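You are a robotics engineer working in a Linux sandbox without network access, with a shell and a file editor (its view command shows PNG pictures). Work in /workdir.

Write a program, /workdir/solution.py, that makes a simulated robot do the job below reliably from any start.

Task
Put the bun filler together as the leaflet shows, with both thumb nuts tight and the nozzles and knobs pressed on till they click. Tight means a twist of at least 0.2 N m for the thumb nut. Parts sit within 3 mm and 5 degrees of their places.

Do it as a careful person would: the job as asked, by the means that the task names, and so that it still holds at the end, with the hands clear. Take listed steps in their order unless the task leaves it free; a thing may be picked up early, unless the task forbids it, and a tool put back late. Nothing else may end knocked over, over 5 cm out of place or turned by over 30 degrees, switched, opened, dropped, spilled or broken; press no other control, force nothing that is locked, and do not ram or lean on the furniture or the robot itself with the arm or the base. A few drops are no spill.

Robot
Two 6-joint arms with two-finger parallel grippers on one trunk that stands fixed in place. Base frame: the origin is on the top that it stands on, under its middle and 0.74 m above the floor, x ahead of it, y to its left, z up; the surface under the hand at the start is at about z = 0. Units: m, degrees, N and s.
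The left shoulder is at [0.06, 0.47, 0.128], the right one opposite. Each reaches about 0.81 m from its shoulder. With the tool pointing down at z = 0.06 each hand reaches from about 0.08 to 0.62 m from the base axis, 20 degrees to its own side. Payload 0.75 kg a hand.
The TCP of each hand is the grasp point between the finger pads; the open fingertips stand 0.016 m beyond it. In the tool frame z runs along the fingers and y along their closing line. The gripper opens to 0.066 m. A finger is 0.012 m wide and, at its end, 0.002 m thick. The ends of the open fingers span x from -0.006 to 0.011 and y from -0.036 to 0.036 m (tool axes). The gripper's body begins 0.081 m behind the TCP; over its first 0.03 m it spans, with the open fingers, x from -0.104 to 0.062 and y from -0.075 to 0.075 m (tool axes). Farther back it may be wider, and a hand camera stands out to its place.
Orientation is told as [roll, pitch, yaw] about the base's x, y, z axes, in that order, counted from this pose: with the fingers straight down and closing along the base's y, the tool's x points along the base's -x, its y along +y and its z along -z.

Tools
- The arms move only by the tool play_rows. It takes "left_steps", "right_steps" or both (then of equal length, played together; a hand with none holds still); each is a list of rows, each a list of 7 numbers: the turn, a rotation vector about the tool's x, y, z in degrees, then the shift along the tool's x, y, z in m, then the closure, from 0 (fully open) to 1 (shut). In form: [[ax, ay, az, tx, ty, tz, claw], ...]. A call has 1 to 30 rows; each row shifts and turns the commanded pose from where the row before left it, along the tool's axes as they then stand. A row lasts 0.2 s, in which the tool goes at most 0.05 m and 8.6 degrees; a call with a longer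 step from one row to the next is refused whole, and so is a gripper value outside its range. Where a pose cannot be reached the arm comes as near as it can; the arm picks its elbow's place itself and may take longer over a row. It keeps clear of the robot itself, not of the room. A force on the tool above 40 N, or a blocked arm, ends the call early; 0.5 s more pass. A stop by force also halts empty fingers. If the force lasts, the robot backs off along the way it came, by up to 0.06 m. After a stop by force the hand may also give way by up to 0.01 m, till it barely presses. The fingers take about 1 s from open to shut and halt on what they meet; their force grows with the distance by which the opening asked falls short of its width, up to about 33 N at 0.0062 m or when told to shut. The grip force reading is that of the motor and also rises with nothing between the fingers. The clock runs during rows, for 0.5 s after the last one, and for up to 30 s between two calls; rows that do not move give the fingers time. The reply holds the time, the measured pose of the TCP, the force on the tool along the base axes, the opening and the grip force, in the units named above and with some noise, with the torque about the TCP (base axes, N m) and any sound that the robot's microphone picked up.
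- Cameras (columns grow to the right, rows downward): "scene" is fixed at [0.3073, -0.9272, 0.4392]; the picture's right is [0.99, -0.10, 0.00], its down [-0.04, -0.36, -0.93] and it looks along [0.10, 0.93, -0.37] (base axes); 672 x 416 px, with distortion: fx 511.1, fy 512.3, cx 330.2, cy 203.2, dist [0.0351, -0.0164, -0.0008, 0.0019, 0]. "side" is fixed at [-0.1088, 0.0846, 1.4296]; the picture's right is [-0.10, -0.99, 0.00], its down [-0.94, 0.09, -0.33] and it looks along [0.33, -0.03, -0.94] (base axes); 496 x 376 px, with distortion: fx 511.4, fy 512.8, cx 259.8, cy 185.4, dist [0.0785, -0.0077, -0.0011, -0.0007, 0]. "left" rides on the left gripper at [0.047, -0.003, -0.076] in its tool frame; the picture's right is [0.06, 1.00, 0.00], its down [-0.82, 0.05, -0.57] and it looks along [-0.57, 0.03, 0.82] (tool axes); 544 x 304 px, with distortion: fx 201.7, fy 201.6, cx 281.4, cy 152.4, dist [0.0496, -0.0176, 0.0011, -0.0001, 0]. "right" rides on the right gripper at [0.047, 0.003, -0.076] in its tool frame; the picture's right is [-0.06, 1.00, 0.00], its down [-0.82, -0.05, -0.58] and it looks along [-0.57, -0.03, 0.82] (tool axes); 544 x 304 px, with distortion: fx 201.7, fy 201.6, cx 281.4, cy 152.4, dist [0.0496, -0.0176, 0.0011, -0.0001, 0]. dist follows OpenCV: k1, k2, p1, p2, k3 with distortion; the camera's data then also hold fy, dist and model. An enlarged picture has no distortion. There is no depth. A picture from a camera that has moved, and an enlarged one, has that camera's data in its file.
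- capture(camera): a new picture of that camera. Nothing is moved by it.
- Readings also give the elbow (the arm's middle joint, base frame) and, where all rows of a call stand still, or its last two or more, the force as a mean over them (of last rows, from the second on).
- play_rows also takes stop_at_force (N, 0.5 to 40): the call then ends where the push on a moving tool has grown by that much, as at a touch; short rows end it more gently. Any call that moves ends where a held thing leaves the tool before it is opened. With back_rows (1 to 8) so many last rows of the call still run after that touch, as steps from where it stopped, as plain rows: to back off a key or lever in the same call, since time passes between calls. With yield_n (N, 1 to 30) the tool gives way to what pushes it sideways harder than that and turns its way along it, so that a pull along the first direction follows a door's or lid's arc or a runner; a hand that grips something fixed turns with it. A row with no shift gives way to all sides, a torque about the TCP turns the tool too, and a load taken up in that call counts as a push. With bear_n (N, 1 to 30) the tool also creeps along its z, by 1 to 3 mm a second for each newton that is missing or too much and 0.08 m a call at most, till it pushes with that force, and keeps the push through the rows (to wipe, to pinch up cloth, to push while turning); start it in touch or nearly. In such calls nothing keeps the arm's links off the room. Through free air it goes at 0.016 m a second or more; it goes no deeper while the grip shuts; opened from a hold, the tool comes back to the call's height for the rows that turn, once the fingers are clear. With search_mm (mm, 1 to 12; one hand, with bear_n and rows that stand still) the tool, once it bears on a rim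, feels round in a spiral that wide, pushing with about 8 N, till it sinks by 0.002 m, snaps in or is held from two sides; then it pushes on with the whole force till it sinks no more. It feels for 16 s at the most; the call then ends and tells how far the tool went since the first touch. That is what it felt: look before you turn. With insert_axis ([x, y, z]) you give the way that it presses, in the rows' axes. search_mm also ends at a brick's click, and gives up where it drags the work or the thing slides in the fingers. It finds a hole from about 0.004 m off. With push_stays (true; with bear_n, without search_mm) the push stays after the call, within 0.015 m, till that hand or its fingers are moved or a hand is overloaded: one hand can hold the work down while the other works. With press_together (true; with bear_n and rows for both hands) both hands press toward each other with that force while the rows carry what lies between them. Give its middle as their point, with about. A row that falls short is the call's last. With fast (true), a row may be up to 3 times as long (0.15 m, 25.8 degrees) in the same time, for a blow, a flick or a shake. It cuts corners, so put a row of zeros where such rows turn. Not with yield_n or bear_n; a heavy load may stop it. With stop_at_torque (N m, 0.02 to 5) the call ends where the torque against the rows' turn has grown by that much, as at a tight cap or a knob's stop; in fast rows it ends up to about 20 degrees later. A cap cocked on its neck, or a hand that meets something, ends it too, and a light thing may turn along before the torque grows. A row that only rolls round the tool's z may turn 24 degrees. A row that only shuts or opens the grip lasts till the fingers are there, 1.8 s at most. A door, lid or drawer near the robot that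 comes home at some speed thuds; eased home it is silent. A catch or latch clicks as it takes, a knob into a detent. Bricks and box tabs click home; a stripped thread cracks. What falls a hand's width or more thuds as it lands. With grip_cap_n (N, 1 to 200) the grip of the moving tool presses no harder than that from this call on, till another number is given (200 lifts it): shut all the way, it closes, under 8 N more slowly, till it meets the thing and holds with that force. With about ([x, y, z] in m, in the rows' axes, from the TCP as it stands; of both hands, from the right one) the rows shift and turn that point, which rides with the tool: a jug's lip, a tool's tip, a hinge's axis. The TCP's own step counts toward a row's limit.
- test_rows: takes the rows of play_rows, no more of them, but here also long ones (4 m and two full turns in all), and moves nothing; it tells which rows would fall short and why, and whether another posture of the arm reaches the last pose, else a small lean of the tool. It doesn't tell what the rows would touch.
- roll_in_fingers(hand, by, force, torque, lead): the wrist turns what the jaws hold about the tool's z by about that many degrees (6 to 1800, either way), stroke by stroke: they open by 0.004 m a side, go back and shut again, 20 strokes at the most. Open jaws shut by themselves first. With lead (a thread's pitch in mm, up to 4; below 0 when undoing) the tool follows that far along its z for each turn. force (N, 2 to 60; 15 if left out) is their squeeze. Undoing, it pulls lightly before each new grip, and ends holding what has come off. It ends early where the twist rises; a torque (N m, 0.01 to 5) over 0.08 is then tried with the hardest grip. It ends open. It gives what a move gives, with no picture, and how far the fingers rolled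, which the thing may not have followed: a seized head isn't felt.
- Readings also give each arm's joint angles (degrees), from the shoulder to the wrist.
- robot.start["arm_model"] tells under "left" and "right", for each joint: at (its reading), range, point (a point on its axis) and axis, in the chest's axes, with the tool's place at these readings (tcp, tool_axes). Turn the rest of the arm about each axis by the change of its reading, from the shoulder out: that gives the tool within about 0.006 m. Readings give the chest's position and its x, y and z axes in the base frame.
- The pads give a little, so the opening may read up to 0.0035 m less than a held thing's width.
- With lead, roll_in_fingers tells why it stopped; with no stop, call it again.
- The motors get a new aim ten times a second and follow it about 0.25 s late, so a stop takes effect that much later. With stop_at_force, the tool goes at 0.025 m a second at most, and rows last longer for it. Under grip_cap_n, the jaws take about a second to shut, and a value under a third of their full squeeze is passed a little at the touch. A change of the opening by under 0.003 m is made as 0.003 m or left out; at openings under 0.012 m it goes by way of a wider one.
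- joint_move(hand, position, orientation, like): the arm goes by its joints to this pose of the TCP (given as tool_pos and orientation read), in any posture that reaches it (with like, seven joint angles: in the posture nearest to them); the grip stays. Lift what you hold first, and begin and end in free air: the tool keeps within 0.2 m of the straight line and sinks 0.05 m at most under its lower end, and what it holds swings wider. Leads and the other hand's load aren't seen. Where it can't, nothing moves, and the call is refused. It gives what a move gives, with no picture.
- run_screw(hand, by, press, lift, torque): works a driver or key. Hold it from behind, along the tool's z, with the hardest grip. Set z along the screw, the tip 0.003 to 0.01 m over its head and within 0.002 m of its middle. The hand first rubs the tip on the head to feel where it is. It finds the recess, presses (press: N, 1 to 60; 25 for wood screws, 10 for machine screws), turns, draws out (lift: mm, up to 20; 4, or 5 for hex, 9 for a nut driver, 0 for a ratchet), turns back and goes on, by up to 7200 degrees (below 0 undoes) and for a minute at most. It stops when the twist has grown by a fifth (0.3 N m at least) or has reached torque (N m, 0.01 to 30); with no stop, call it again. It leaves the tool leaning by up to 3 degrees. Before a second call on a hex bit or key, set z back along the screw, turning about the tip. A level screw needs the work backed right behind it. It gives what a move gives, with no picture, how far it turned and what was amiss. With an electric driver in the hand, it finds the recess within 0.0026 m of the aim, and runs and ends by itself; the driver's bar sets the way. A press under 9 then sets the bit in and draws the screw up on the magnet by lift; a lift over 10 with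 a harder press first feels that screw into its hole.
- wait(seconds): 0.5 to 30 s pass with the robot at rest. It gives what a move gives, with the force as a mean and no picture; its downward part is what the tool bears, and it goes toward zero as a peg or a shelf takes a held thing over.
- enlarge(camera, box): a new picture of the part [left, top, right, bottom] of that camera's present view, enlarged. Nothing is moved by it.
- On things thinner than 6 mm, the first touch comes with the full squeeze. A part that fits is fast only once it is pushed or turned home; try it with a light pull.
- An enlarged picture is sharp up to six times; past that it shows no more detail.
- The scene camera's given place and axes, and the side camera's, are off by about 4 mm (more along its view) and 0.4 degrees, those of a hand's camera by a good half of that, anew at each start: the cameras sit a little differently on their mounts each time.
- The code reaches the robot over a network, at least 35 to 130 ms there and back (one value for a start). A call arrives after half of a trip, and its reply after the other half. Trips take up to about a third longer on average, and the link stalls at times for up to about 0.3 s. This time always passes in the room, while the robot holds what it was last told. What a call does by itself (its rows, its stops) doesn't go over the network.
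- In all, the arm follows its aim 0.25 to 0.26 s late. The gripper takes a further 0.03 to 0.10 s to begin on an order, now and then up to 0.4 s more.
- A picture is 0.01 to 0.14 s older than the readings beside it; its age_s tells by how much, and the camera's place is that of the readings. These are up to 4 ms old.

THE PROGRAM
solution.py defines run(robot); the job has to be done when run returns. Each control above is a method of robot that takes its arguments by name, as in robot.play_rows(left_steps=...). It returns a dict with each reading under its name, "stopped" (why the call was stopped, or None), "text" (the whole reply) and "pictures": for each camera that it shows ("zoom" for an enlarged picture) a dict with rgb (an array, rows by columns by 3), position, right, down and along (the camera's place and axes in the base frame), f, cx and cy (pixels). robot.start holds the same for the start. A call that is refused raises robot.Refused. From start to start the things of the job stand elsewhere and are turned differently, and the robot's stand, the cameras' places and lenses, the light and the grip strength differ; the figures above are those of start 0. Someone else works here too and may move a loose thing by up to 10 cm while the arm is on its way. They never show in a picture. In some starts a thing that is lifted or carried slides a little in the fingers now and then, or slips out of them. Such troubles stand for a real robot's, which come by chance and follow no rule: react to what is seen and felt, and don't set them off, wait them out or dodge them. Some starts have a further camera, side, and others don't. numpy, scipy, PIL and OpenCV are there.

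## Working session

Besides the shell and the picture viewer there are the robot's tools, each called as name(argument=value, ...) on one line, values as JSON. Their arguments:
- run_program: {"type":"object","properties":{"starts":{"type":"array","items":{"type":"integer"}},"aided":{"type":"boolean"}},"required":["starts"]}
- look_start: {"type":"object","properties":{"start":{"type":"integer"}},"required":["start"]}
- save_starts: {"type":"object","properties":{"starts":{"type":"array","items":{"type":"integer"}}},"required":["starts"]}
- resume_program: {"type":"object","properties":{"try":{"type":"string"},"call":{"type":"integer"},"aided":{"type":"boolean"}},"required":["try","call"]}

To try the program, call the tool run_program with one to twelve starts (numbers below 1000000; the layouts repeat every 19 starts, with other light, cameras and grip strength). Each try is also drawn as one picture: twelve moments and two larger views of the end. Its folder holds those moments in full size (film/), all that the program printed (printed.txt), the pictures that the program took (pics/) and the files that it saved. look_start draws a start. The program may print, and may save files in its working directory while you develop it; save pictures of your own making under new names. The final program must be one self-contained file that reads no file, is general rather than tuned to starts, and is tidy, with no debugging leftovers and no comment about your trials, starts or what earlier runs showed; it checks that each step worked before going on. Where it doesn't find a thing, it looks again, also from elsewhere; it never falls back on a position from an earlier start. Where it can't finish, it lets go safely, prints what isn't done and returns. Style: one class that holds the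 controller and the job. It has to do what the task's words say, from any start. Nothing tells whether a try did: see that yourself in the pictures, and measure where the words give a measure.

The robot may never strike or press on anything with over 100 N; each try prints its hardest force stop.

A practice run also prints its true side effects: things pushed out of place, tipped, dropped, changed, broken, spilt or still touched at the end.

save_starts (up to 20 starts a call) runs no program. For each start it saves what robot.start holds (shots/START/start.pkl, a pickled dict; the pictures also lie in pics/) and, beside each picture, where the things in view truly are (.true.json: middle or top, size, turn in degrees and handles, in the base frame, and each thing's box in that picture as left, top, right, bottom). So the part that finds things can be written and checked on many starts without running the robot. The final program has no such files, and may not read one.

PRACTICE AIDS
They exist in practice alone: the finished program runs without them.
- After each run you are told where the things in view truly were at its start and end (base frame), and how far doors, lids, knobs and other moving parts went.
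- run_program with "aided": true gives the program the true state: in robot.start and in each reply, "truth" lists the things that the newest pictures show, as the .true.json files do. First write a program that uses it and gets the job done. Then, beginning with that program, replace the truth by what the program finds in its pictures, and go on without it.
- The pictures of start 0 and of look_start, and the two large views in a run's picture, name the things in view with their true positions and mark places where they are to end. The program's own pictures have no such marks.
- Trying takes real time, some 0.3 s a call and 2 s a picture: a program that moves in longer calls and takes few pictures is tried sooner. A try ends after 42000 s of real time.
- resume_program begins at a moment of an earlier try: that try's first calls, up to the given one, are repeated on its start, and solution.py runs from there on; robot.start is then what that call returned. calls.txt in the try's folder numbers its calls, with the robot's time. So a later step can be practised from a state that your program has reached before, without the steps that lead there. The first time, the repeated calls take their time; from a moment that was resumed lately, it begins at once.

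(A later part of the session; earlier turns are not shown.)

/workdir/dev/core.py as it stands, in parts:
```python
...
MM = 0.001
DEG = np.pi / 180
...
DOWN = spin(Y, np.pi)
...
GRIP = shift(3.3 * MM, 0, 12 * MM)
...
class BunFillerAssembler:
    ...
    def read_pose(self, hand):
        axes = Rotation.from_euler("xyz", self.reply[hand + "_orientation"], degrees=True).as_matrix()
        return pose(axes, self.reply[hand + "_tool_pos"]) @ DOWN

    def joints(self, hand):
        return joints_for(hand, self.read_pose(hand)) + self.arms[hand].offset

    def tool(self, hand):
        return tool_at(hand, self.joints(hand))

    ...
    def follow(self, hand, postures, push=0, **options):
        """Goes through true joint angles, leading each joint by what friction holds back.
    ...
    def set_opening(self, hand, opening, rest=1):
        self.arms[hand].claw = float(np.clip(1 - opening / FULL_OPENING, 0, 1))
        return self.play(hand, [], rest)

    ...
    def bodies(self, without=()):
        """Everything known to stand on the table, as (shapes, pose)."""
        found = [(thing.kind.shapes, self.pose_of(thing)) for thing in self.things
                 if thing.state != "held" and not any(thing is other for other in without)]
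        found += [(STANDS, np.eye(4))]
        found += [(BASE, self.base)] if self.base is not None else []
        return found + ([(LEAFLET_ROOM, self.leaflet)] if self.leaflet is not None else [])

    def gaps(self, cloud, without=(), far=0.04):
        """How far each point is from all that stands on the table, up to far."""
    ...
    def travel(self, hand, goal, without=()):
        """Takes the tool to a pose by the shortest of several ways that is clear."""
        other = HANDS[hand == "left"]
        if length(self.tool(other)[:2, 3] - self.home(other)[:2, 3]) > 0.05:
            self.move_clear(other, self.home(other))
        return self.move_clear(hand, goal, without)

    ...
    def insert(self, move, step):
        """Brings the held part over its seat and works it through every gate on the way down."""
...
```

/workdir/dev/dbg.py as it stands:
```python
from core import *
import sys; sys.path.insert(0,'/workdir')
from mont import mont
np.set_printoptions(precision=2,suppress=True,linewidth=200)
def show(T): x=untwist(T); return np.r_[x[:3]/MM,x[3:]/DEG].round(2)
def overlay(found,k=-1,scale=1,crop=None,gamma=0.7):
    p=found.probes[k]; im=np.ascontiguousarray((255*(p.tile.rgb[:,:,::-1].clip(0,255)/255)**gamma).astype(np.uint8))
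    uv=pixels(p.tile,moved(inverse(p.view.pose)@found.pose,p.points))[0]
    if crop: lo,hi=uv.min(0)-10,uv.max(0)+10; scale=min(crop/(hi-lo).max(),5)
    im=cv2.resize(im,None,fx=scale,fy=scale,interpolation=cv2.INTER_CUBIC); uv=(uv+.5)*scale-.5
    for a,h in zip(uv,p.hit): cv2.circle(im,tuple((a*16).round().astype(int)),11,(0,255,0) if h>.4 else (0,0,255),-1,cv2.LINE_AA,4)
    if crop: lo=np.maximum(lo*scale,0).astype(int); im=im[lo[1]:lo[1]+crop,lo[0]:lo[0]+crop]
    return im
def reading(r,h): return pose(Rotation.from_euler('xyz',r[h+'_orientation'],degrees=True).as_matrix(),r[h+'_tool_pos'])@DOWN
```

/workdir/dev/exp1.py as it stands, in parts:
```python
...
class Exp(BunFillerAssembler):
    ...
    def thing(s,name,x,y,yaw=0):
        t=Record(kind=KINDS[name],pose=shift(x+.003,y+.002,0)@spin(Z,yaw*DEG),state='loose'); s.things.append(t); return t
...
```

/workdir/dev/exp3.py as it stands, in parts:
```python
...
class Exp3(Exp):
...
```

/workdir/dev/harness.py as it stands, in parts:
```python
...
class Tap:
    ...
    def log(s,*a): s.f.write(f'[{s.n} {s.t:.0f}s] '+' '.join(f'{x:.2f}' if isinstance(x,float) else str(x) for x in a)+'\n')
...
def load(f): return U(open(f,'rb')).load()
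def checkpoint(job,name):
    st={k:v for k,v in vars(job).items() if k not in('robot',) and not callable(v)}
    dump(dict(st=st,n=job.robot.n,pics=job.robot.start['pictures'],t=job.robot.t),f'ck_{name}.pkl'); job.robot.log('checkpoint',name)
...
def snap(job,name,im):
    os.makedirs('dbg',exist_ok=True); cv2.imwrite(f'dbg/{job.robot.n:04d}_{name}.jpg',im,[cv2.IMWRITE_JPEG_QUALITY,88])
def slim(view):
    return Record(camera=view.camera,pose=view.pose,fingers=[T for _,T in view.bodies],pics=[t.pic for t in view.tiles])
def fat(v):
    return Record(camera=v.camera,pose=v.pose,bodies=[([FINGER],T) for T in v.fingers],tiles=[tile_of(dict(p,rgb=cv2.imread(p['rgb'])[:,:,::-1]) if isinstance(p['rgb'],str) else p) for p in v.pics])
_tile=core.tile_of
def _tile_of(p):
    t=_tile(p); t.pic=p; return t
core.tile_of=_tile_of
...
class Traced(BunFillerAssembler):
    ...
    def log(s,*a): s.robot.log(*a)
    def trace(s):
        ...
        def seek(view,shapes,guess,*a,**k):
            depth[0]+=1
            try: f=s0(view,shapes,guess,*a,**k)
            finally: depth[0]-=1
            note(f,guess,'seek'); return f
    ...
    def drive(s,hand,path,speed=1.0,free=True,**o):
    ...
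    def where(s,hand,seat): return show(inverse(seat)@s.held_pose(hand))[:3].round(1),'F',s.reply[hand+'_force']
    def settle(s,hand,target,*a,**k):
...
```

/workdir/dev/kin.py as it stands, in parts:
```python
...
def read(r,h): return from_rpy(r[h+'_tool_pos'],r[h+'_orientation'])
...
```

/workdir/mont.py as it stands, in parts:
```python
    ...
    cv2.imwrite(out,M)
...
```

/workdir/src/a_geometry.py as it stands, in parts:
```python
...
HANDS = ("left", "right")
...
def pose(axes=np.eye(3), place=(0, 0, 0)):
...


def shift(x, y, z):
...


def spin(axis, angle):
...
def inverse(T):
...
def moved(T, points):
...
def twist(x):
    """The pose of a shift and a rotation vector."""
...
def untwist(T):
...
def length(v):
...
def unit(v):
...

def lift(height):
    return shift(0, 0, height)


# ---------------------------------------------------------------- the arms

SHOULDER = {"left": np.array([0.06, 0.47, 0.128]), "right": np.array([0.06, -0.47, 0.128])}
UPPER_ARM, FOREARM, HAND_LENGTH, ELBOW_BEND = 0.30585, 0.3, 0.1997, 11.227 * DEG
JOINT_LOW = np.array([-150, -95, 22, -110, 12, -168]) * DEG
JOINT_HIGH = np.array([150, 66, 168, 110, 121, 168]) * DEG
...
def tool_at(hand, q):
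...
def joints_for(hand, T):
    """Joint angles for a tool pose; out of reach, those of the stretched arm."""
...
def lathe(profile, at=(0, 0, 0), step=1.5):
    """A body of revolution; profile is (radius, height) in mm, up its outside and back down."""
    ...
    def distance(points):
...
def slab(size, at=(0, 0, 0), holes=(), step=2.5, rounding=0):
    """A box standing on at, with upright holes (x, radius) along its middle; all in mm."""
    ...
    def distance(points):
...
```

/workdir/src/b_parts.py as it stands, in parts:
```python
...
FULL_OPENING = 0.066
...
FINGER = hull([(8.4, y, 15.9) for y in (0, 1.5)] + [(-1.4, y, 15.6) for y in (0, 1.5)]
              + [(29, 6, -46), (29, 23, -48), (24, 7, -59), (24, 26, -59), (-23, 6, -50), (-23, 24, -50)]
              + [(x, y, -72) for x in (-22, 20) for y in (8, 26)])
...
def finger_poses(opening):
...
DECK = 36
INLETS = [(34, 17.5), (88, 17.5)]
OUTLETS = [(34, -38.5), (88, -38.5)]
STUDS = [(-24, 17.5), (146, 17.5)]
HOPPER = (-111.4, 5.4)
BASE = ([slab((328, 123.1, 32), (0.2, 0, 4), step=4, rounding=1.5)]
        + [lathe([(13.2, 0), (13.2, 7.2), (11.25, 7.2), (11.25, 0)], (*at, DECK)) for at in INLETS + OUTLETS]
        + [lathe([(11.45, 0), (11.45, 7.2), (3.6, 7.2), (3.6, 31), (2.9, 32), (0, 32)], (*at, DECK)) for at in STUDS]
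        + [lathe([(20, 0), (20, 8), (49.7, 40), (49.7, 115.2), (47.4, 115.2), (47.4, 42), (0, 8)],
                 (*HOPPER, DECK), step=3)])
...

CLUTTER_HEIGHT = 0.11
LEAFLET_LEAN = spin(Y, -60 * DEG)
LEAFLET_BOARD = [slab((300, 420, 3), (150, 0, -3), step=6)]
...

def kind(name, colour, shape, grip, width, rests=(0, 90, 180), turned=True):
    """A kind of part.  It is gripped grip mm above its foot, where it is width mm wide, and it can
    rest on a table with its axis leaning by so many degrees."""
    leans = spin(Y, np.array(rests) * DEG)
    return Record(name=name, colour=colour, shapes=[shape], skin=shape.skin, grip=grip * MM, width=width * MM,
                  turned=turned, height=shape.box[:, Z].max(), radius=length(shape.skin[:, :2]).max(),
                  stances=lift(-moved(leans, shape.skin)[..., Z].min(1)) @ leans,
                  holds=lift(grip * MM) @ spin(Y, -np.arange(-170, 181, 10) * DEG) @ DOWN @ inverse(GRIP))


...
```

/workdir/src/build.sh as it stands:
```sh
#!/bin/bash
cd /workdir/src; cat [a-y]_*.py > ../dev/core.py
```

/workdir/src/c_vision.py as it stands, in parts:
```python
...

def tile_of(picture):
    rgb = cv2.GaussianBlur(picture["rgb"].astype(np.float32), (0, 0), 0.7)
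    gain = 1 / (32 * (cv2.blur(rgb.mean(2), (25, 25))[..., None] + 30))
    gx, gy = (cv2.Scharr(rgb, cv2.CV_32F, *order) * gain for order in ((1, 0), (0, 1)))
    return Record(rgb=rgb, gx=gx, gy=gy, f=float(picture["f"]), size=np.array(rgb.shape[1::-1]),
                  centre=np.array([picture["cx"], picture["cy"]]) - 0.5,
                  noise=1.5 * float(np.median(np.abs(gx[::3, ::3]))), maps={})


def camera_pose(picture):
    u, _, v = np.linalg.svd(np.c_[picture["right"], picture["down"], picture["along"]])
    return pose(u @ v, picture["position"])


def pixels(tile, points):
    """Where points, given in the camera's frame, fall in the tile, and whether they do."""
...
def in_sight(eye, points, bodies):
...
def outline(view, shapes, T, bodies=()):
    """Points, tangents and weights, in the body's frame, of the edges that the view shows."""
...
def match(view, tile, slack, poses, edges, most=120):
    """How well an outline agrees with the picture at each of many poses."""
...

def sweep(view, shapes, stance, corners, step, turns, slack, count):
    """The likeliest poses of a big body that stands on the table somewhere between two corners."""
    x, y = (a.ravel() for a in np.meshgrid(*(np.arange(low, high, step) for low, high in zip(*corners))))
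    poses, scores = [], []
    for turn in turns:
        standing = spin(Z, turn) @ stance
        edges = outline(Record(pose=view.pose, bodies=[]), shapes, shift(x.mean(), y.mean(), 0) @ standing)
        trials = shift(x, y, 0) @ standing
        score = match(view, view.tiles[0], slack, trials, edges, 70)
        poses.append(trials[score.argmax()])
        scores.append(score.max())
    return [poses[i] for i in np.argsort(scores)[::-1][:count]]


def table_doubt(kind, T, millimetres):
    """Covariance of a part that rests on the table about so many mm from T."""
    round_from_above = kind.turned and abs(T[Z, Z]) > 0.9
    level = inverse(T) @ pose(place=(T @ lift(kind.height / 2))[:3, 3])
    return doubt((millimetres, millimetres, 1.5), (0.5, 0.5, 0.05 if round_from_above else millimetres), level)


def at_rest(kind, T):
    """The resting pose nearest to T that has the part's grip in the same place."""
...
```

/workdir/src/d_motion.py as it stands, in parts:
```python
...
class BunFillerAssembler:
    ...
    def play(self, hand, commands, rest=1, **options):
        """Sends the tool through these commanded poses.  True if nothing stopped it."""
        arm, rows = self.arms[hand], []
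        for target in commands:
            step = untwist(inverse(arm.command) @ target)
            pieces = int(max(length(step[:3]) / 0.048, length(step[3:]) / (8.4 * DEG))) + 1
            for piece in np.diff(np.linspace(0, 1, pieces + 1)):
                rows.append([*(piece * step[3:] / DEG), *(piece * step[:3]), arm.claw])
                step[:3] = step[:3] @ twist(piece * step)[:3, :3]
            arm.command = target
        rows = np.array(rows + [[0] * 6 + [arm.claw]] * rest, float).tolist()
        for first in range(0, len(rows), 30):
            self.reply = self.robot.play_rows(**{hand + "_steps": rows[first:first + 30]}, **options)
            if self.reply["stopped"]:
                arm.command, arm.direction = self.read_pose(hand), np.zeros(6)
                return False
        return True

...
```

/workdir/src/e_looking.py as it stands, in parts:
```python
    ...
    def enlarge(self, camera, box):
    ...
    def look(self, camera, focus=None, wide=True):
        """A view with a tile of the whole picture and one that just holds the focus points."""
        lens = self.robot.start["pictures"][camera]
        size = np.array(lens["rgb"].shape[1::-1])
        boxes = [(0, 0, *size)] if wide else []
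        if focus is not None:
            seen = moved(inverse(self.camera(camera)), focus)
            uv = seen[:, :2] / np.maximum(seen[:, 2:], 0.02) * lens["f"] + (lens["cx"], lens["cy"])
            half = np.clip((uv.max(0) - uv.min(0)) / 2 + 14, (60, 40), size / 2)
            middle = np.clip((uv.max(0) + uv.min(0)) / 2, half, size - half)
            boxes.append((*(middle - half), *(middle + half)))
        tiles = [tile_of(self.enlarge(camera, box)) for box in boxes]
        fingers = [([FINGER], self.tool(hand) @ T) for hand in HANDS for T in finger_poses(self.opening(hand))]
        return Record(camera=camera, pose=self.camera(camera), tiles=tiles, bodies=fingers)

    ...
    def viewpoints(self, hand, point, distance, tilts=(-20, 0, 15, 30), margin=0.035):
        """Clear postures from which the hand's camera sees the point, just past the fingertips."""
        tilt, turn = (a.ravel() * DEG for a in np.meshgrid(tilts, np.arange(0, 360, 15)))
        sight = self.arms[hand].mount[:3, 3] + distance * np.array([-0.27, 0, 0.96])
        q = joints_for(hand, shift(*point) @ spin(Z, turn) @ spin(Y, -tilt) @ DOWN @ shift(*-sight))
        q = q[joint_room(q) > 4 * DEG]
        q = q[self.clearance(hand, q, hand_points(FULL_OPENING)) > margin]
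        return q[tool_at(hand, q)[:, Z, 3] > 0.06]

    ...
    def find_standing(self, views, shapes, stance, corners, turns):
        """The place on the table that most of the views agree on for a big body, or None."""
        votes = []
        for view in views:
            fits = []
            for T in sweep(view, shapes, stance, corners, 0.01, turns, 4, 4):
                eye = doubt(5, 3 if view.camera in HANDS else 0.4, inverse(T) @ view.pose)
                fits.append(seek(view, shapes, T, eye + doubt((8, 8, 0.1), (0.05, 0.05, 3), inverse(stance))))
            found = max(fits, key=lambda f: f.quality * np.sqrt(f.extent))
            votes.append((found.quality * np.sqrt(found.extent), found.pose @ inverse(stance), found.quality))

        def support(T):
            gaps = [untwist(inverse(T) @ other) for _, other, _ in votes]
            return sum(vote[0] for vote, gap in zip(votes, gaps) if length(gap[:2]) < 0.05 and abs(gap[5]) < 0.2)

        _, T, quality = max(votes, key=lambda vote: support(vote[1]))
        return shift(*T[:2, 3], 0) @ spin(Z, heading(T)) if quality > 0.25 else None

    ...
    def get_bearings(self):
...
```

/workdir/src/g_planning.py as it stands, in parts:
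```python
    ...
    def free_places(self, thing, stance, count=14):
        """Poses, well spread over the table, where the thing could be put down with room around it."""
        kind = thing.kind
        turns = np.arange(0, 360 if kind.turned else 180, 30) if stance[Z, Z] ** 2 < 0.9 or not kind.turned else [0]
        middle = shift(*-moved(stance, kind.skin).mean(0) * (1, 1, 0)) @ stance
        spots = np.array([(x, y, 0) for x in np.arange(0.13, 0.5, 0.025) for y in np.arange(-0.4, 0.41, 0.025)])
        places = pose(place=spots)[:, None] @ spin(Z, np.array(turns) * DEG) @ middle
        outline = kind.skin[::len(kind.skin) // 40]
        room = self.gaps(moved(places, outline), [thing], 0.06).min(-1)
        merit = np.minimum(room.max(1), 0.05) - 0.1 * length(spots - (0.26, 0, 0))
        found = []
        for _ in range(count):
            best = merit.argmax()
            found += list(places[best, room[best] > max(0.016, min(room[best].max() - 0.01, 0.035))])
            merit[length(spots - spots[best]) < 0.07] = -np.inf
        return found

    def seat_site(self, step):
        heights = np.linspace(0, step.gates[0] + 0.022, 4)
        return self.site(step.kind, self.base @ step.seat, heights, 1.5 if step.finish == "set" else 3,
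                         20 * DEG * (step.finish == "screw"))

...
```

```bash
cd /workdir; cat > solution.py <<'EOF'
import sys; sys.path.insert(0,'/workdir/dev')
from exp3 import *
def run(robot):
    tap=Tap(robot); s=Exp3(tap); s.trace(); h='right'
    try:
        P=shift(.35,-.15,.2); rel=DOWN@inverse(GRIP); at=lambda a:P@spin(Z,a)@rel
        s.settle(h,at(0),(1,1),3)
        def st(tag): s.log(tag,((s.tool(h)@GRIP)[:3,3]-P[:3,3]).round(4)/MM)
        s.drive(h,joints_for(h,at(np.linspace(0,80,10)*DEG)),free=False)
        for mode in ('plain','torque','drive','claw'):
            for k in range(4):
                o=dict(stop_at_torque=.3) if mode=='torque' else {}
                if mode=='claw': s.set_opening(h,.02)
                s.follow(h,joints_for(h,at(np.linspace(80,-80,22)[1:]*DEG)),**o)
                if mode=='claw': s.set_opening(h,.036)
                if mode=='drive': s.drive(h,joints_for(h,at(np.linspace(-80,80,30)*DEG)),free=False)
                else: s.follow(h,joints_for(h,at(np.linspace(-80,80,22)[1:]*DEG)))
                st(mode)
    except Exception: tap.log(traceback.format_exc())
EOF
python - <<'EOF'
import sys; sys.path.insert(0,'/workdir/dev')
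from harness import *
mv=[m for m in load('/workdir/runs/023_start0/ck_8.pkl')['st']['moves'] if m['t']>4286]
print([tuple((m['drift']/MM).round(1).tolist()) for m in mv[::6]])
EOF
```

```text
[(0.5, -2.3), (-0.2, -2.5), (-1.3, -3.3), (-1.6, -2.7), (-2.3, -2.9), (-1.4, -4.1), (-0.7, -4.7), (-0.1, -4.7), (0.1, -5.0), (1.0, -5.1)]
```

resume_program(try="023_start0", call=1)

```text
start 0: the program crashed; ended at 1 s after 0 calls; force stops 0; side effects: none; picture: runs/024_start0/film.png
truly, at the start (base frame, m): filler base middle [0.404, 0.005, 0.076], turned -90.0 degrees; inlet valve middle [0.282, 0.111, 0.011], turned -2.0 degrees; outlet valve middle [0.475, -0.188, 0.011], turned 172.0 degrees; pump barrel middle [0.193, 0.233, 0.035], turned -137.0 degrees; piston middle [0.638, -0.284, 0.044], turned 81.0 degrees; rod guide middle [0.47, -0.263, 0.008], turned 119.0 degrees; inlet valve middle [0.323, -0.285, 0.011], turned 68.0 degrees; outlet valve middle [0.444, -0.332, 0.011], turned -169.0 degrees; pump barrel middle [0.245, 0.395, 0.035], turned -36.0 degrees; piston middle [0.156, -0.262, 0.044], turned -156.0 degrees; rod guide middle [0.513, -0.074, 0.008], turned -97.0 degrees; clamp plate middle [0.17, 0.075, 0.005], turned 67.0 degrees; push bar middle [0.381, 0.266, 0.007], turned -153.0 degrees; hopper lid middle [0.585, 0.338, 0.018], turned 109.0 degrees; thumb nut middle [0.34, -0.228, 0.011], turned 26.0 degrees; nozzle middle [0.169, -0.168, 0.018], turned 114.0 degrees
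truly, at the end (base frame, m): filler base middle [0.404, 0.005, 0.076], turned -90.0 degrees; inlet valve middle [0.282, 0.111, 0.011], turned -2.0 degrees; outlet valve middle [0.475, -0.188, 0.011], turned 172.0 degrees; pump barrel middle [0.193, 0.233, 0.035], turned -137.0 degrees; piston middle [0.638, -0.284, 0.044], turned 81.0 degrees; rod guide middle [0.47, -0.263, 0.008], turned 119.0 degrees; inlet valve middle [0.323, -0.285, 0.011], turned 68.0 degrees; outlet valve middle [0.444, -0.332, 0.011], turned -169.0 degrees; pump barrel middle [0.245, 0.395, 0.035], turned -36.0 degrees; piston middle [0.156, -0.262, 0.044], turned -156.0 degrees; rod guide middle [0.513, -0.074, 0.008], turned -97.0 degrees; clamp plate middle [0.17, 0.075, 0.005], turned 67.0 degrees; push bar middle [0.381, 0.266, 0.007], turned -153.0 degrees; hopper lid middle [0.585, 0.338, 0.018], turned 109.0 degrees; thumb nut middle [0.34, -0.228, 0.011], turned 26.0 degrees; nozzle middle [0.169, -0.168, 0.018], turned 114.0 degrees
Traceback (most recent call last):
  File "solution.py", line 4, in run
    tap=Tap(robot); s=Exp3(tap); s.trace(); h='right'
                      ~~~~^^^^^
  File "/workdir/dev/core.py", line 615, in __init__
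    mount=inverse(self.read_pose(hand)) @ camera_pose(robot.start["pictures"][hand]),
                                                      ~~~~~~~~~~~~~~~~~~~~~~~^^^^^^
KeyError: 'left'
```

run_program(starts=[0], aided=true)

```text
start 0: the program ran to its end; ended at 178 s after 44 calls; force stops 0; side effects: none; picture: runs/025_start0/film.png
truly, at the start (base frame, m): filler base middle [0.404, 0.005, 0.076], turned -90.0 degrees; inlet valve middle [0.282, 0.111, 0.011], turned -2.0 degrees; outlet valve middle [0.475, -0.188, 0.011], turned 172.0 degrees; pump barrel middle [0.193, 0.233, 0.035], turned -137.0 degrees; piston middle [0.638, -0.284, 0.044], turned 81.0 degrees; rod guide middle [0.47, -0.263, 0.008], turned 119.0 degrees; inlet valve middle [0.323, -0.285, 0.011], turned 68.0 degrees; outlet valve middle [0.444, -0.332, 0.011], turned -169.0 degrees; pump barrel middle [0.245, 0.395, 0.035], turned -36.0 degrees; piston middle [0.156, -0.262, 0.044], turned -156.0 degrees; rod guide middle [0.513, -0.074, 0.008], turned -97.0 degrees; clamp plate middle [0.17, 0.075, 0.005], turned 67.0 degrees; push bar middle [0.381, 0.266, 0.007], turned -153.0 degrees; hopper lid middle [0.585, 0.338, 0.018], turned 109.0 degrees; thumb nut middle [0.34, -0.228, 0.011], turned 26.0 degrees; nozzle middle [0.169, -0.168, 0.018], turned 114.0 degrees
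truly, at the end (base frame, m): filler base middle [0.404, 0.005, 0.076], turned -90.0 degrees; inlet valve middle [0.282, 0.111, 0.011], turned -2.0 degrees; outlet valve middle [0.475, -0.188, 0.011], turned 172.0 degrees; pump barrel middle [0.193, 0.233, 0.035], turned -137.0 degrees; piston middle [0.638, -0.284, 0.044], turned 81.0 degrees; rod guide middle [0.47, -0.263, 0.008], turned 119.0 degrees; inlet valve middle [0.323, -0.285, 0.011], turned 68.0 degrees; outlet valve middle [0.444, -0.332, 0.011], turned -169.0 degrees; pump barrel middle [0.245, 0.395, 0.035], turned -36.0 degrees; piston middle [0.156, -0.262, 0.044], turned -156.0 degrees; rod guide middle [0.513, -0.074, 0.008], turned -97.0 degrees; clamp plate middle [0.17, 0.075, 0.005], turned 67.0 degrees; push bar middle [0.381, 0.266, 0.007], turned -153.0 degrees; hopper lid middle [0.585, 0.338, 0.018], turned 109.0 degrees; thumb nut middle [0.34, -0.228, 0.011], turned 26.0 degrees; nozzle middle [0.169, -0.168, 0.018], turned 114.0 degrees
```

```bash
cd /workdir; ./lg 025
```

```text
[3 5s] settle False 3 [0.5 0.2 2.8]
[6 18s] plain [1.5 -0.5 -0.9]
[8 28s] plain [2.3 0.3 -0.9]
[10 38s] plain [3. -0.9 -2.7]
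[12 48s] plain [3.3 -0.8 -3.5]
[14 58s] torque [4.6 -1.3 -2.1]
[16 68s] torque [5.8 -0.7 -0.5]
[18 78s] torque [6.1 -0.6 0.5]
[20 88s] torque [7. -0.4 -3.6]
[22 98s] drive [6.7 -0.9 0.8]
[24 109s] drive [8.1 0.3 -1.]
[26 120s] drive [8.8 0.2 1.3]
[28 130s] drive [9.3 0.3 0.]
[32 142s] claw [10.2 0.5 2.3]
[36 154s] claw [11.9 0.9 1.2]
[40 166s] claw [13. 0.4 2.1]
[44 178s] claw [12.3 0.9 2.5]
```

```bash
cd /workdir; cat > solution.py <<'EOF'
import sys; sys.path.insert(0,'/workdir/dev')
from exp3 import *
def run(robot):
    tap=Tap(robot); s=Exp3(tap); s.trace(); h='right'
    try:
        P=shift(.3,-.25,.2)
        s.settle(h,P@DOWN,(1,1),3)
        def cyc(tag,row,n,reps):
            for k in range(reps):
                before=s.read_pose(h)
                back=[-x for x in row]
                s.reply=tap.play_rows(right_steps=[row+[0]]*n+[[0]*7]*3); mid=s.read_pose(h)
                S=twist(np.r_[row[3:],np.array(row[:3])*DEG]); M=np.linalg.matrix_power(S,n)
                s.reply=tap.play_rows(right_steps=[back+[0]]*n+[[0]*7]*3)
                B=twist(np.r_[back[3:],np.array(back[:3])*DEG]); N=M@np.linalg.matrix_power(B,n)
                s.log(tag,'out',show(inverse(before)@mid)[:3],'pred',show(M)[:3],'cycle',show(inverse(before)@s.read_pose(h))[:3],'pred',show(N)[:3])
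        cyc('big',[0,0,8,0,.01,0],8,3)
        cyc('small',[0,0,8,0,.0005,0],16,4)
        cyc('pitch',[0,4,0,0.02,0,0],5,2)
    except Exception: tap.log(traceback.format_exc())
EOF
```

```text
(no output)
```

run_program(starts=[0], aided=true)

```text
start 0: the program ran to its end; ended at 65 s after 20 calls; force stops 0; side effects: none; picture: runs/026_start0/film.png
truly, at the start (base frame, m): filler base middle [0.404, 0.005, 0.076], turned -90.0 degrees; inlet valve middle [0.282, 0.111, 0.011], turned -2.0 degrees; outlet valve middle [0.475, -0.188, 0.011], turned 172.0 degrees; pump barrel middle [0.193, 0.233, 0.035], turned -137.0 degrees; piston middle [0.638, -0.284, 0.044], turned 81.0 degrees; rod guide middle [0.47, -0.263, 0.008], turned 119.0 degrees; inlet valve middle [0.323, -0.285, 0.011], turned 68.0 degrees; outlet valve middle [0.444, -0.332, 0.011], turned -169.0 degrees; pump barrel middle [0.245, 0.395, 0.035], turned -36.0 degrees; piston middle [0.156, -0.262, 0.044], turned -156.0 degrees; rod guide middle [0.513, -0.074, 0.008], turned -97.0 degrees; clamp plate middle [0.17, 0.075, 0.005], turned 67.0 degrees; push bar middle [0.381, 0.266, 0.007], turned -153.0 degrees; hopper lid middle [0.585, 0.338, 0.018], turned 109.0 degrees; thumb nut middle [0.34, -0.228, 0.011], turned 26.0 degrees; nozzle middle [0.169, -0.168, 0.018], turned 114.0 degrees
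truly, at the end (base frame, m): filler base middle [0.404, 0.005, 0.076], turned -90.0 degrees; inlet valve middle [0.282, 0.111, 0.011], turned -2.0 degrees; outlet valve middle [0.475, -0.188, 0.011], turned 172.0 degrees; pump barrel middle [0.193, 0.233, 0.035], turned -137.0 degrees; piston middle [0.638, -0.284, 0.044], turned 81.0 degrees; rod guide middle [0.47, -0.263, 0.008], turned 119.0 degrees; inlet valve middle [0.323, -0.285, 0.011], turned 68.0 degrees; outlet valve middle [0.444, -0.332, 0.011], turned -169.0 degrees; pump barrel middle [0.245, 0.395, 0.035], turned -36.0 degrees; piston middle [0.156, -0.262, 0.044], turned -156.0 degrees; rod guide middle [0.513, -0.074, 0.008], turned -97.0 degrees; clamp plate middle [0.17, 0.075, 0.005], turned 67.0 degrees; push bar middle [0.381, 0.266, 0.007], turned -153.0 degrees; hopper lid middle [0.585, 0.338, 0.018], turned 109.0 degrees; thumb nut middle [0.34, -0.228, 0.011], turned 26.0 degrees; nozzle middle [0.169, -0.168, 0.018], turned 114.0 degrees
```

```bash
cd /workdir; ./lg 026
```

```text
[2 4s] settle True 2 [-0.8 -0.5 0.1]
[4 10s] big out [-34.33 67.51 -13.64] pred [-35.66 67.07 0.] cycle [9.3 8.7 -4.3] pred [8.99 5.62 0.]
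[6 16s] big out [-34.44 63.81 -8.19] pred [-35.66 67.07 0.] cycle [8.52 4.56 0.79] pred [8.99 5.62 0.]
[8 21s] big out [-33.15 64.1 -8.04] pred [-35.66 67.07 0.] cycle [7.39 4.8 -2.61] pred [8.99 5.62 0.]
[10 30s] small out [-2.92 1.04 -2.96] pred [-5.58 3.22 0.] cycle [0.71 1.09 0.41] pred [0.39 0.81 0.]
[12 39s] small out [-4.07 -0.11 -4.65] pred [-5.58 3.22 0.] cycle [0.49 0.21 -0.7] pred [0.39 0.81 0.]
[14 47s] small out [-4.65 0.19 -3.94] pred [-5.58 3.22 0.] cycle [0.3 1.51 -0.48] pred [0.39 0.81 0.]
[16 56s] small out [-4.16 -0.61 -3.75] pred [-5.58 3.22 0.] cycle [0.5 0.4 -0.2] pred [0.39 0.81 0.]
[18 60s] pitch out [97.58 -3. -13.09] pred [98.54 0. -13.85] cycle [4.71 -4.31 3.65] pred [1.21 0. 6.84]
[20 65s] pitch out [92.75 2.2 -9.04] pred [98.54 0. -13.85] cycle [2.35 0.13 7.76] pred [1.21 0. 6.84]
```

```bash
cd /workdir; python - <<'EOF'
p='src/d_motion.py'; s=open(p).read()
a=s.index("            pieces = int(max(length(step[:3])"); b=s.index("        rows = np.array(rows + [[0]")
s=s[:a]+'''            for pieces in range(int(max(length(step[:3]) / 0.048, length(step[3:]) / (8.4 * DEG))) + 1, 0, -1):
                step = untwist(inverse(arm.command) @ target) / pieces
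                turn, way = (step[3:] / DEG).round(2), step[:3].round(4)
                rows.append([*turn, *way, arm.claw])
                arm.command = arm.command @ twist(np.r_[way, turn * DEG])
'''+s[b:]
open(p,'w').write(s)
EOF
bash src/build.sh; python mont.py v/a.png 4 0.55 $(for i in $(seq 0 18); do ls shots/$i/pics/*scene.png; done) $(ls runs/006_start19/pics/*scene.png runs/005_start21/pics/*scene.png 2>/dev/null| head -1); ls runs/005_start21/pics runs/006_start19/pics | head -5
```

```text
runs/005_start21/pics:
000_left.json
000_left.png
000_right.json
000_right.png
```

View /workdir/v/a.png

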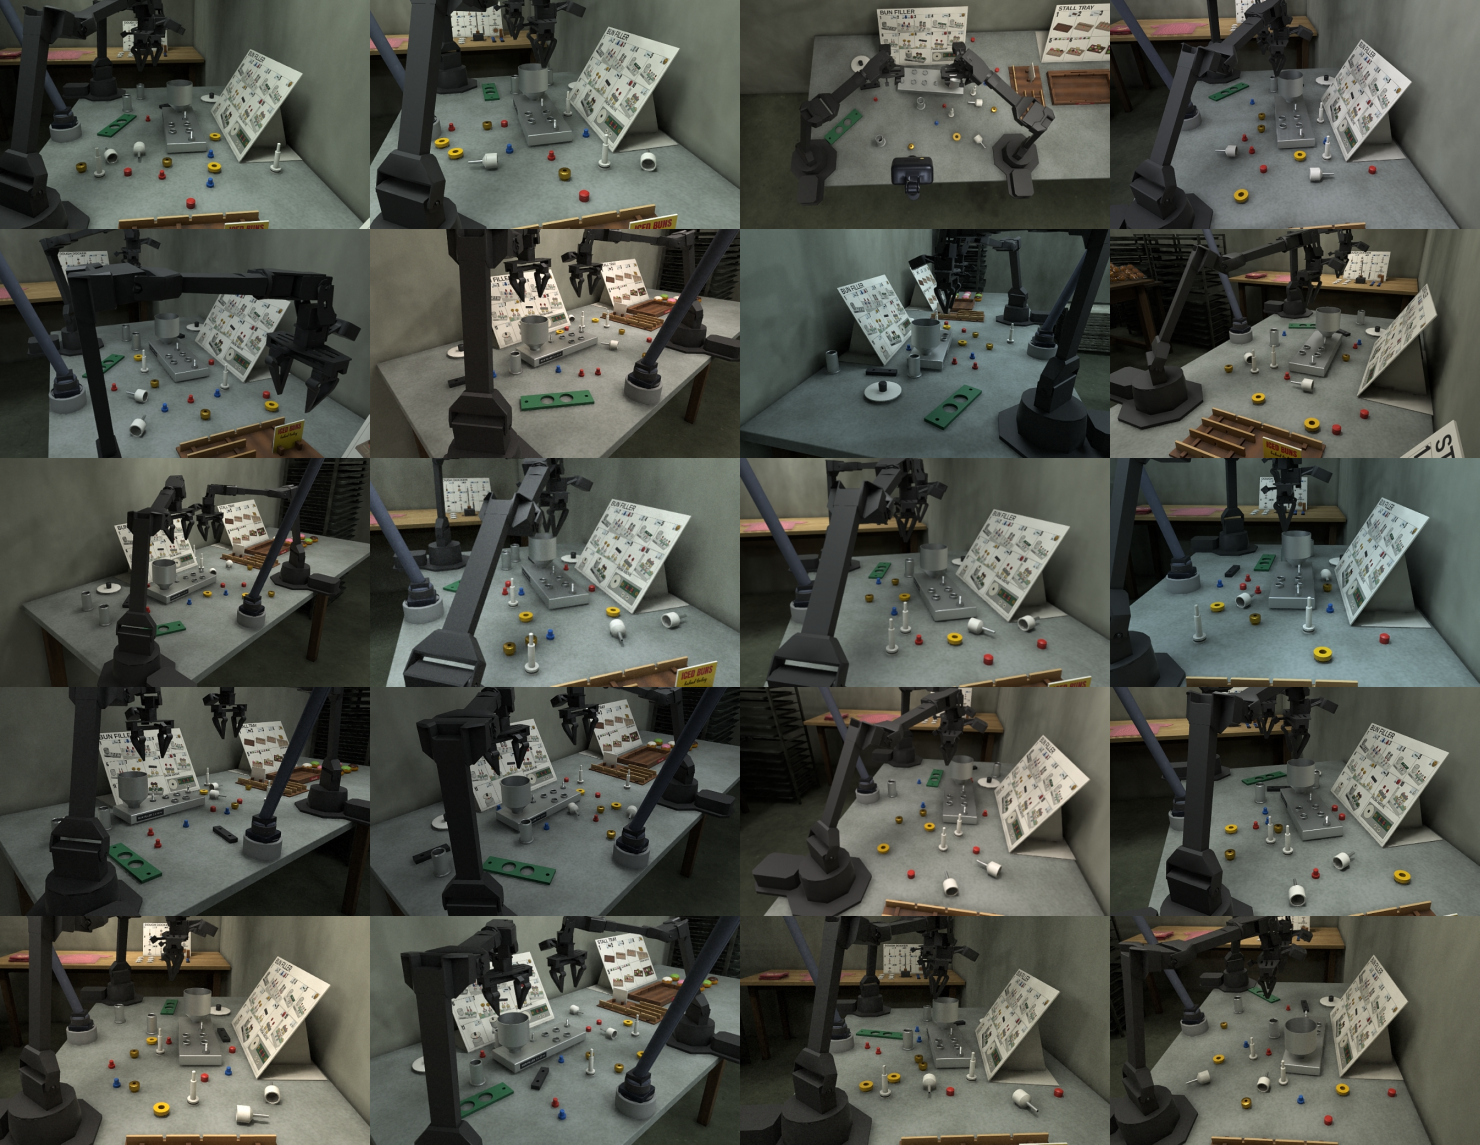

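```bash
cd /workdir; python - <<'EOF'
p='src/b_parts.py'; s=open(p).read()
a=s.index('def kind(name')
s=s[:a]+'''def kind(name, colour, shape, grip, width, rests=(0, 90, 180), turned=True, scope=1, top=None):
    """A kind of part.

    It is gripped grip mm above its foot, where it is width mm wide, and it can rest on a table with
    its axis leaning by so many degrees.  A scope over 1 asks for a less enlarged picture.  A part
    that may sit tight has a top: the opening and the height at which fingertips can press on it.
    """
    leans = spin(Y, np.array(rests) * DEG)
    middle = shape.box.mean(0)
    stances = pose(place=-moved(leans, middle[None])[:, 0] * (1, 1, 0)) @ leans
    return Record(name=name, colour=colour, shapes=[shape], skin=shape.skin, grip=grip * MM, width=width * MM,
                  turned=turned, height=2 * middle[Z], frame=middle + (shape.box - middle) * scope,
                  top=top and np.array(top) * MM,
                  stances=lift(-moved(stances, shape.skin)[..., Z].min(1)) @ stances,
                  holds=lift(grip * MM) @ spin(Y, -np.arange(-170, 181, 10) * DEG) @ DOWN @ inverse(GRIP))


VALVE = lathe([(0, 0), (9.4, 0), (9.9, 0.5), (9.9, 8), (5.9, 8), (5.9, 21), (4.9, 22), (0, 22)], step=1)
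KINDS = {k.name: k for k in (
    kind("inlet valve", "red", VALVE, 16, 11.8, (0, 107, 180), top=(0, 22)),
    kind("outlet valve", "blue", VALVE, 16, 11.8, (0, 107, 180), top=(0, 22)),
    kind("barrel", "grey", lathe([(14.4, 0), (23, 0), (23, 7), (18.5, 7), (18.5, 69), (17.5, 70), (14.4, 70),
                                  (14.4, 0)]), 52, 37, (0, 94.2, 180)),
    kind("clamp plate", "green", slab((200, 56, 9), holes=[(-85, 5), (-27, 19.5), (27, 19.5), (85, 5)]),
         6.5, 56, (0,), turned=False),
    kind("thumb nut", "yellow", lathe([(4.25, 0), (10, 0), (10, 8.3), (13.6, 8.3), (13.6, 20.7), (12.5, 22),
                                       (4.25, 22), (4.25, 0)], step=1), 16, 27.6, scope=3),
    kind("piston", "grey", lathe([(0, 0), (13.9, 0), (13.9, 12.5), (7, 12.5), (7, 63.5), (4, 63.5), (4, 87),
                                  (3, 88), (0, 88)]), 55, 14, (0, 97.6), top=(0, 88)),
    kind("rod guide", "yellow", lathe([(7.5, 0), (13.7, 0), (13.7, 6), (18.4, 6), (18.4, 16), (7.5, 16),
                                       (7.5, 0)]), 12, 36.8, top=(23, 16)),
    kind("push bar", "black", slab((100, 26, 14), holes=[(-27, 5), (27, 5)]), 8, 26, (0,), turned=False),
    kind("knob", "red", lathe([(0, 0), (10.4, 0), (10.4, 14.7), (7, 18), (0, 18)], step=1), 9.5, 20.8, top=(0, 18)),
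    kind("nozzle", "grey", lathe([(0, 24), (14.3, 24), (14.3, 0), (17.9, 0), (17.9, 27), (5.9, 35), (3.4, 35),
                                  (2.9, 68), (0, 68)]), 16, 35.8, (0, 90, 110.3), top=(14, 34)),
    kind("lid", "grey", lathe([(0, 0), (47, 0), (47, 7.5), (52, 7.5), (52, 11), (10.5, 11), (11.9, 33.6),
                               (10, 36), (0, 36)], step=2.5), 23, 22.6, (0,), top=(0, 36)),
)}


def steps(name, places, height, gate, over=0, finish="set", mate=None):
    """Steps of the leaflet, in mm above the table: the part's foot ends at height, has a narrow
    fit to find at gate and has to be brought in above over.  The mate is the part that it meets."""
    return [Record(kind=KINDS[name], seat=shift(x * MM, y * MM, height * MM), finish=finish, mate=mate,
                   gate=(gate - height) * MM, over=(max(over, gate) - height) * MM) for x, y in places]


MIDDLE = [tuple(np.mean(INLETS, 0))]
STEPS = (steps("inlet valve", INLETS, DECK, 44) + steps("outlet valve", OUTLETS, DECK, 44)
         + steps("barrel", INLETS, DECK, 44, 58)
         + steps("clamp plate", MIDDLE, 43, 106, mate="barrel")
         + steps("thumb nut", STUDS, 52, 68, finish="screw")
         + steps("piston", INLETS, 64, 106, mate="barrel")
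         + steps("rod guide", INLETS, 100, 127.5, 152, mate="piston")
         + steps("push bar", MIDDLE, 127.5, 152, mate="piston")
         + steps("knob", INLETS, 141.5, 152, finish="click", mate="piston")
         + steps("nozzle", OUTLETS, DECK, 44, 58, finish="click")
         + steps("lid", [HOPPER], 143.5, 151))
THREAD_PITCH, THREAD_LENGTH, TIGHT = 1.5 * MM, 8.5 * MM, 0.3
'''
s=s.replace("CLUTTER_HEIGHT = 0.11\n","TABLE = (0.03, -0.56), (0.72, 0.58)\nCLUTTER_HEIGHT = 0.11\n")
open(p,'w').write(s)

p='src/a_geometry.py'; s=open(p).read()
s=s.replace('''def lift(height):
    return shift(0, 0, height)
''','''def lift(height):
    return shift(0, 0, height)


def grid(low, high, step):
    """Points on the table between two corners."""
    x, y = np.meshgrid(*(np.arange(a, b, step) for a, b in zip(low, high)))
    return np.c_[x.ravel(), y.ravel(), 0 * x.ravel()]
''')
open(p,'w').write(s)

p='src/c_vision.py'; s=open(p).read()
s=s.replace('''def tile_of(picture):
    rgb = cv2.GaussianBlur(picture["rgb"].astype(np.float32), (0, 0), 0.7)
''','''HUES = {"red": 358, "yellow": 46, "green": 142, "blue": 216}


def tile_of(picture, white):
    rgb = cv2.GaussianBlur((picture["rgb"] / white).astype(np.float32), (0, 0), 0.7)
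''')
s=s.replace('''def camera_pose(picture):''','''def white_of(picture):
    """The colour cast of a camera that sees mostly grey things."""
    rgb = picture["rgb"].reshape(-1, 3)[::7] + 1.0
    rgb = rgb[rgb.sum(1) > np.median(rgb.sum(1))]
    return np.median(rgb / rgb.mean(1, keepdims=True), 0)


def camera_pose(picture):''')
a=s.index('def sweep(view'); b=s.index('def table_doubt')
s=s[:a]+'''def sweep(view, shapes, stances, spots, slack):
    """For each stance, the score and the pose of its best match on one of the spots."""
    found = []
    for stance in stances:
        edges = outline(Record(pose=view.pose, bodies=[]), shapes, pose(place=spots.mean(0)) @ stance)
        trials = pose(place=spots) @ stance
        scores = match(view, view.tiles[0], slack, trials, edges, 70)
        found.append((scores.max(), trials[scores.argmax()]))
    return sorted(found, key=lambda option: -option[0])


def tint(tile, colour):
    """Where the tile shows that colour."""
    if colour not in tile.maps:
        hue, saturation, value = cv2.split(cv2.cvtColor(tile.rgb, cv2.COLOR_RGB2HSV))
        if colour in HUES:
            shown = (np.abs((hue - HUES[colour] + 180) % 360 - 180) < 22) & (saturation > 0.33) & (value > 12)
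        else:
            shown = saturation < 0.33
            shown &= value < 0.62 * np.percentile(value, 70) if colour == "black" else True
        tile.maps[colour] = shown.astype(np.float32)
    return tile.maps[colour]


def sample(view, tile, image, points):
    """The image's values where it shows the points, and whether it does."""
    uv, inside = pixels(tile, moved(inverse(view.pose), points))
    uv = np.where(inside[:, None], uv + 0.5, 0).astype(int)
    return image[uv[:, Y], uv[:, X]] * inside, inside


def colour_share(view, kind, T, bodies=()):
    """How much of what can be seen of a part at T has its colour."""
    eye, points = view.pose[:3, 3], moved(T, kind.skin)
    points = points[in_sight(eye, points + 0.5 * MM * unit(eye - points), [*view.bodies, (kind.shapes, T), *bodies])]
    shown, inside = sample(view, view.tiles[-1], tint(view.tiles[-1], kind.colour), points)
    return shown.sum() / max(inside.sum(), 1)


def guesses(view, kind, spots, bodies):
    """Poses, with their scores, at which a wide view may show a part of that kind resting on a spot."""
    tile, found = view.tiles[0], []
    busy = cv2.blur((length(np.dstack([tile.gx, tile.gy])) > 6 * tile.noise + 0.02).astype(np.float32), (15, 15))
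    promise = np.minimum(busy / 0.1, cv2.blur(tint(tile, kind.colour), (7, 7)) / 0.4)
    for stance in kind.stances:
        middles = spots + (stance @ lift(kind.height / 2))[:3, 3]
        likely = sample(view, tile, promise, middles)[0] >= 1
        likely[likely] = in_sight(view.pose[:3, 3], middles[likely], bodies)
        turns = np.arange(0, 180, 6) if not kind.turned else np.arange(0, 360, 15) if stance[Z, Z] ** 2 < 0.9 else [0]
        patches = np.floor(spots[likely, :2] / 0.05) @ (1, 1000)
        for patch in np.unique(patches):
            score, T = sweep(view, kind.shapes, spin(Z, np.array(turns) * DEG) @ stance,
                             spots[likely][patches == patch], 1)[0]
            found.append(Record(kind=kind, pose=T, score=score, stance=stance[Z, Z]))
    return found


'''+s[b:]
open(p,'w').write(s)

p='src/e_looking.py'; s=open(p).read()
s=s.replace("tiles = [tile_of(self.enlarge(camera, box)) for box in boxes]","tiles = [tile_of(self.enlarge(camera, box), white_of(lens)) for box in boxes]")
s=s.replace("return q[tool_at(hand, q)[:, Z, 3] > 0.06]","return q[tool_at(hand, q)[:, Z, 3] > 0.125]")
s=s.replace("for T in sweep(view, shapes, stance, corners, 0.01, turns, 4, 4):","for _, T in sweep(view, shapes, spin(Z, turns) @ stance, grid(*corners, 0.01), 4)[:4]:")
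open(p,'w').write(s)

p='src/g_planning.py'; s=open(p).read()
s=s.replace('''        middle = shift(*-moved(stance, kind.skin).mean(0) * (1, 1, 0)) @ stance
        spots = np.array([(x, y, 0) for x in np.arange(0.13, 0.5, 0.025) for y in np.arange(-0.4, 0.41, 0.025)])
        places = pose(place=spots)[:, None] @ spin(Z, np.array(turns) * DEG) @ middle''','''        spots = grid((0.13, -0.4), (0.5, 0.41), 0.025)
        places = pose(place=spots)[:, None] @ spin(Z, np.array(turns) * DEG) @ stance''')
s=s.replace("step.gates[0] + 0.022","step.over + 0.022")
open(p,'w').write(s)
EOF
cat > src/f_searching.py <<'EOF'

    # ------------------------------------------------------------ searching

    def missing(self):
        """The kinds of which fewer parts are accounted for than the leaflet needs."""
        return [kind for kind in KINDS.values()
                if sum(thing.kind is kind for thing in self.things) < sum(step.kind is kind for step in STEPS)]

    def resting_spots(self, step):
        """Points on the table and on the filler's deck."""
        spots = grid(*TABLE, step)
        on_deck = BASE[0].distance(moved(inverse(self.base), spots + (0, 0, 0.02))) < 0
        spots[on_deck, Z] = DECK * MM
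        return spots

    def overlooked(self, hand, tool, points, bodies):
        """Which points the hand's camera sees well, from this tool pose."""
        camera = tool @ self.arms[hand].mount
        seen, rays = moved(inverse(camera), points), points - camera[:3, 3]
        good = (length(rays) < 0.55) & (-rays[:, Z] > 0.55 * length(rays))
        good &= (np.abs(seen[:, :2]) < seen[:, 2:] * (1.15, 0.62)).all(1)
        fingers = [([FINGER], tool @ T) for T in finger_poses(FULL_OPENING)]
        good[good] = in_sight(camera[:3, 3], points[good], fingers + bodies)
        return good

    def search(self, near=None, looks=24):
        """Looks over the table, first around near, until no part is missing and no more than that."""
        cells = self.resting_spots(0.025) + (0, 0, 0.01)
        cells = cells[self.gaps(cells) > 5 * MM]
        wish = np.ones(len(cells)) if near is None else 0.03 + np.exp(-(length(cells - near) / 0.13) ** 2)
        crowd = cKDTree(cells).query_ball_point(cells, 0.09)
        for _ in range(looks):
            if not self.missing():
                return
            aim = np.argmax([wish[others].sum() * wish[own] for own, others in enumerate(crowd)])
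            big = [body for body in self.bodies(self.things)]
            options = [(hand, q, self.overlooked(hand, tool_at(hand, q), cells, big)) for hand in HANDS
                       for q in self.viewpoints(hand, cells[aim], 0.33, (-20, 0, 25))[::2]]
            wish[crowd[aim]] *= 0.7
            if not options:
                continue
            hand, q, seen = max(options, key=lambda o: o[2] @ wish / (6 + np.abs(o[1] - self.joints(o[0])).max()))
            wish[seen] *= 0.2
            self.set_opening(hand, FULL_OPENING)
            self.travel(hand, tool_at(hand, q))
            self.spot(self.look(hand))

    def spot(self, view):
        """Takes a closer look at everything in a wide view that may be a missing part."""
        spots = self.resting_spots(0.004)
        rays = spots - view.pose[:3, 3]
        spots = spots[(length(rays) < 0.62) & (-rays[:, Z] > 0.45 * length(rays))]
        colours = {kind.colour for kind in self.missing()}
        options = [guess for kind in KINDS.values() if kind.colour in colours
                   for guess in guesses(view, kind, spots, view.bodies + self.bodies()) if guess.score > 0.3]
        for guess in options:
            guess.middle = (guess.pose @ lift(guess.kind.height / 2))[:3, 3]
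        options.sort(key=lambda guess: -guess.score)
        while options and options[0].score > 0.42 and self.missing():
            rivals = [guess for guess in options if length(guess.middle - options[0].middle) < 0.03]
            options = [guess for guess in options if length(guess.middle - options[0].middle) >= 0.03]
            if self.identify(view.camera, {(guess.kind.name, guess.stance): guess for guess in rivals[::-1]}.values()):
                hidden = self.bodies()[:len(self.things)]
                options = [guess for guess in options if in_sight(view.pose[:3, 3], guess.middle[None], hidden)[0]]

    def identify(self, camera, rivals):
        """Notes the part that an enlarged picture shows best, if it shows any of the rivals well."""
        rivals = sorted(rivals, key=lambda guess: -guess.score)[:6]
        view = self.look(camera, np.vstack([moved(guess.pose, guess.kind.shapes[0].box) for guess in rivals]), False)
        best = None
        for guess in rivals:
            found = self.examine(view, guess.kind, guess.pose, 4, self.bodies())
            found.kind, found.merit = guess.kind, found.quality * found.extent ** 0.15
            if found.quality > 0.45 and (best is None or found.merit > best.merit):
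                best = found
        if best is None or not any(best.kind is kind for kind in self.missing()):
            return False
        self.things.append(Record(kind=best.kind, pose=at_rest(best.kind, best.pose), state="loose"))
        return True

    @staticmethod
    def examine(view, kind, T, millimetres, bodies):
        """Fits a resting part; the quality counts its colour as well as its outline."""
        found = seek(view, kind.shapes, T, table_doubt(kind, T, millimetres), bodies)
        found.quality *= min(colour_share(view, kind, found.pose, bodies) / 0.7, 1)
        return found
EOF
python - <<'EOF'
p='/workdir/dev/harness.py'; s=open(p).read()
s=s.replace('''def _tile_of(p):
    t=_tile(p); t.pic=p; return t''','''def _tile_of(p,w=None):
    w=p['white'] if w is None else w; t=_tile(p,w); t.pic=dict(p,white=w); return t''').replace("tiles=[tile_of(dict","tiles=[_tile_of(dict")
open(p,'w').write(s)
EOF
bash src/build.sh
cat > dev/exp4.py <<'EOF'
from harness import *
class Survey(Traced):
    def spot(s,view):
        s.views.append(dict(view=slim(view),known=list(s.things),close=[])); t=time.process_time(); n=len(s.things); super().spot(view)
        s.log('SPOT',view.camera,(view.pose[:3,3]/MM).round(),f'{time.process_time()-t:.0f}s',len(s.views[-1]['close']),'looks',[x.kind.name for x in s.things[n:]])
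        snap(s,'wide',view.tiles[0].pic['rgb'][:,:,::-1])
    def identify(s,camera,rivals):
        s._ex=[]; rivals=list(rivals); ok=super().identify(camera,rivals)
        s.views[-1]['close'].append(dict(view=slim(s._ex[0][0]),rivals=rivals,ok=ok,res=[(k.name,T,f.quality,f.extent,f.pose) for v,k,T,f in s._ex]))
        v,k,T,f=max(s._ex,key=lambda e:e[3].quality)
        if f.probes:
            im=overlay(f); cv2.putText(im,f'{ok} {k.name} {T[2,2]:.1f} q{f.quality:.2f} s{max(g.score for g in rivals):.2f}',(5,25),0,.8,(0,255,255),2); snap(s,'id',im)
        return ok
    def examine(s,view,kind,T,*a):
        f=super().examine(view,kind,T,*a); s.__dict__.setdefault('_ex',[]).append((view,kind,T,f)); return f
EOF
cat > solution.py <<'EOF'
import sys; sys.path.insert(0,'/workdir/dev')
from exp4 import *
def run(robot):
    tap=Tap(robot); s=Survey(tap); s.trace(); s.views=[]
    try:
        s.get_bearings(); s.log('base',show(s.base),show(s.leaflet)); s.search(looks=10); s.log('missing',[k.name for k in s.missing()])
    except Exception: tap.log(traceback.format_exc())
    s._ex=None; checkpoint(s,'survey')
EOF
```

```text
(no output)
```

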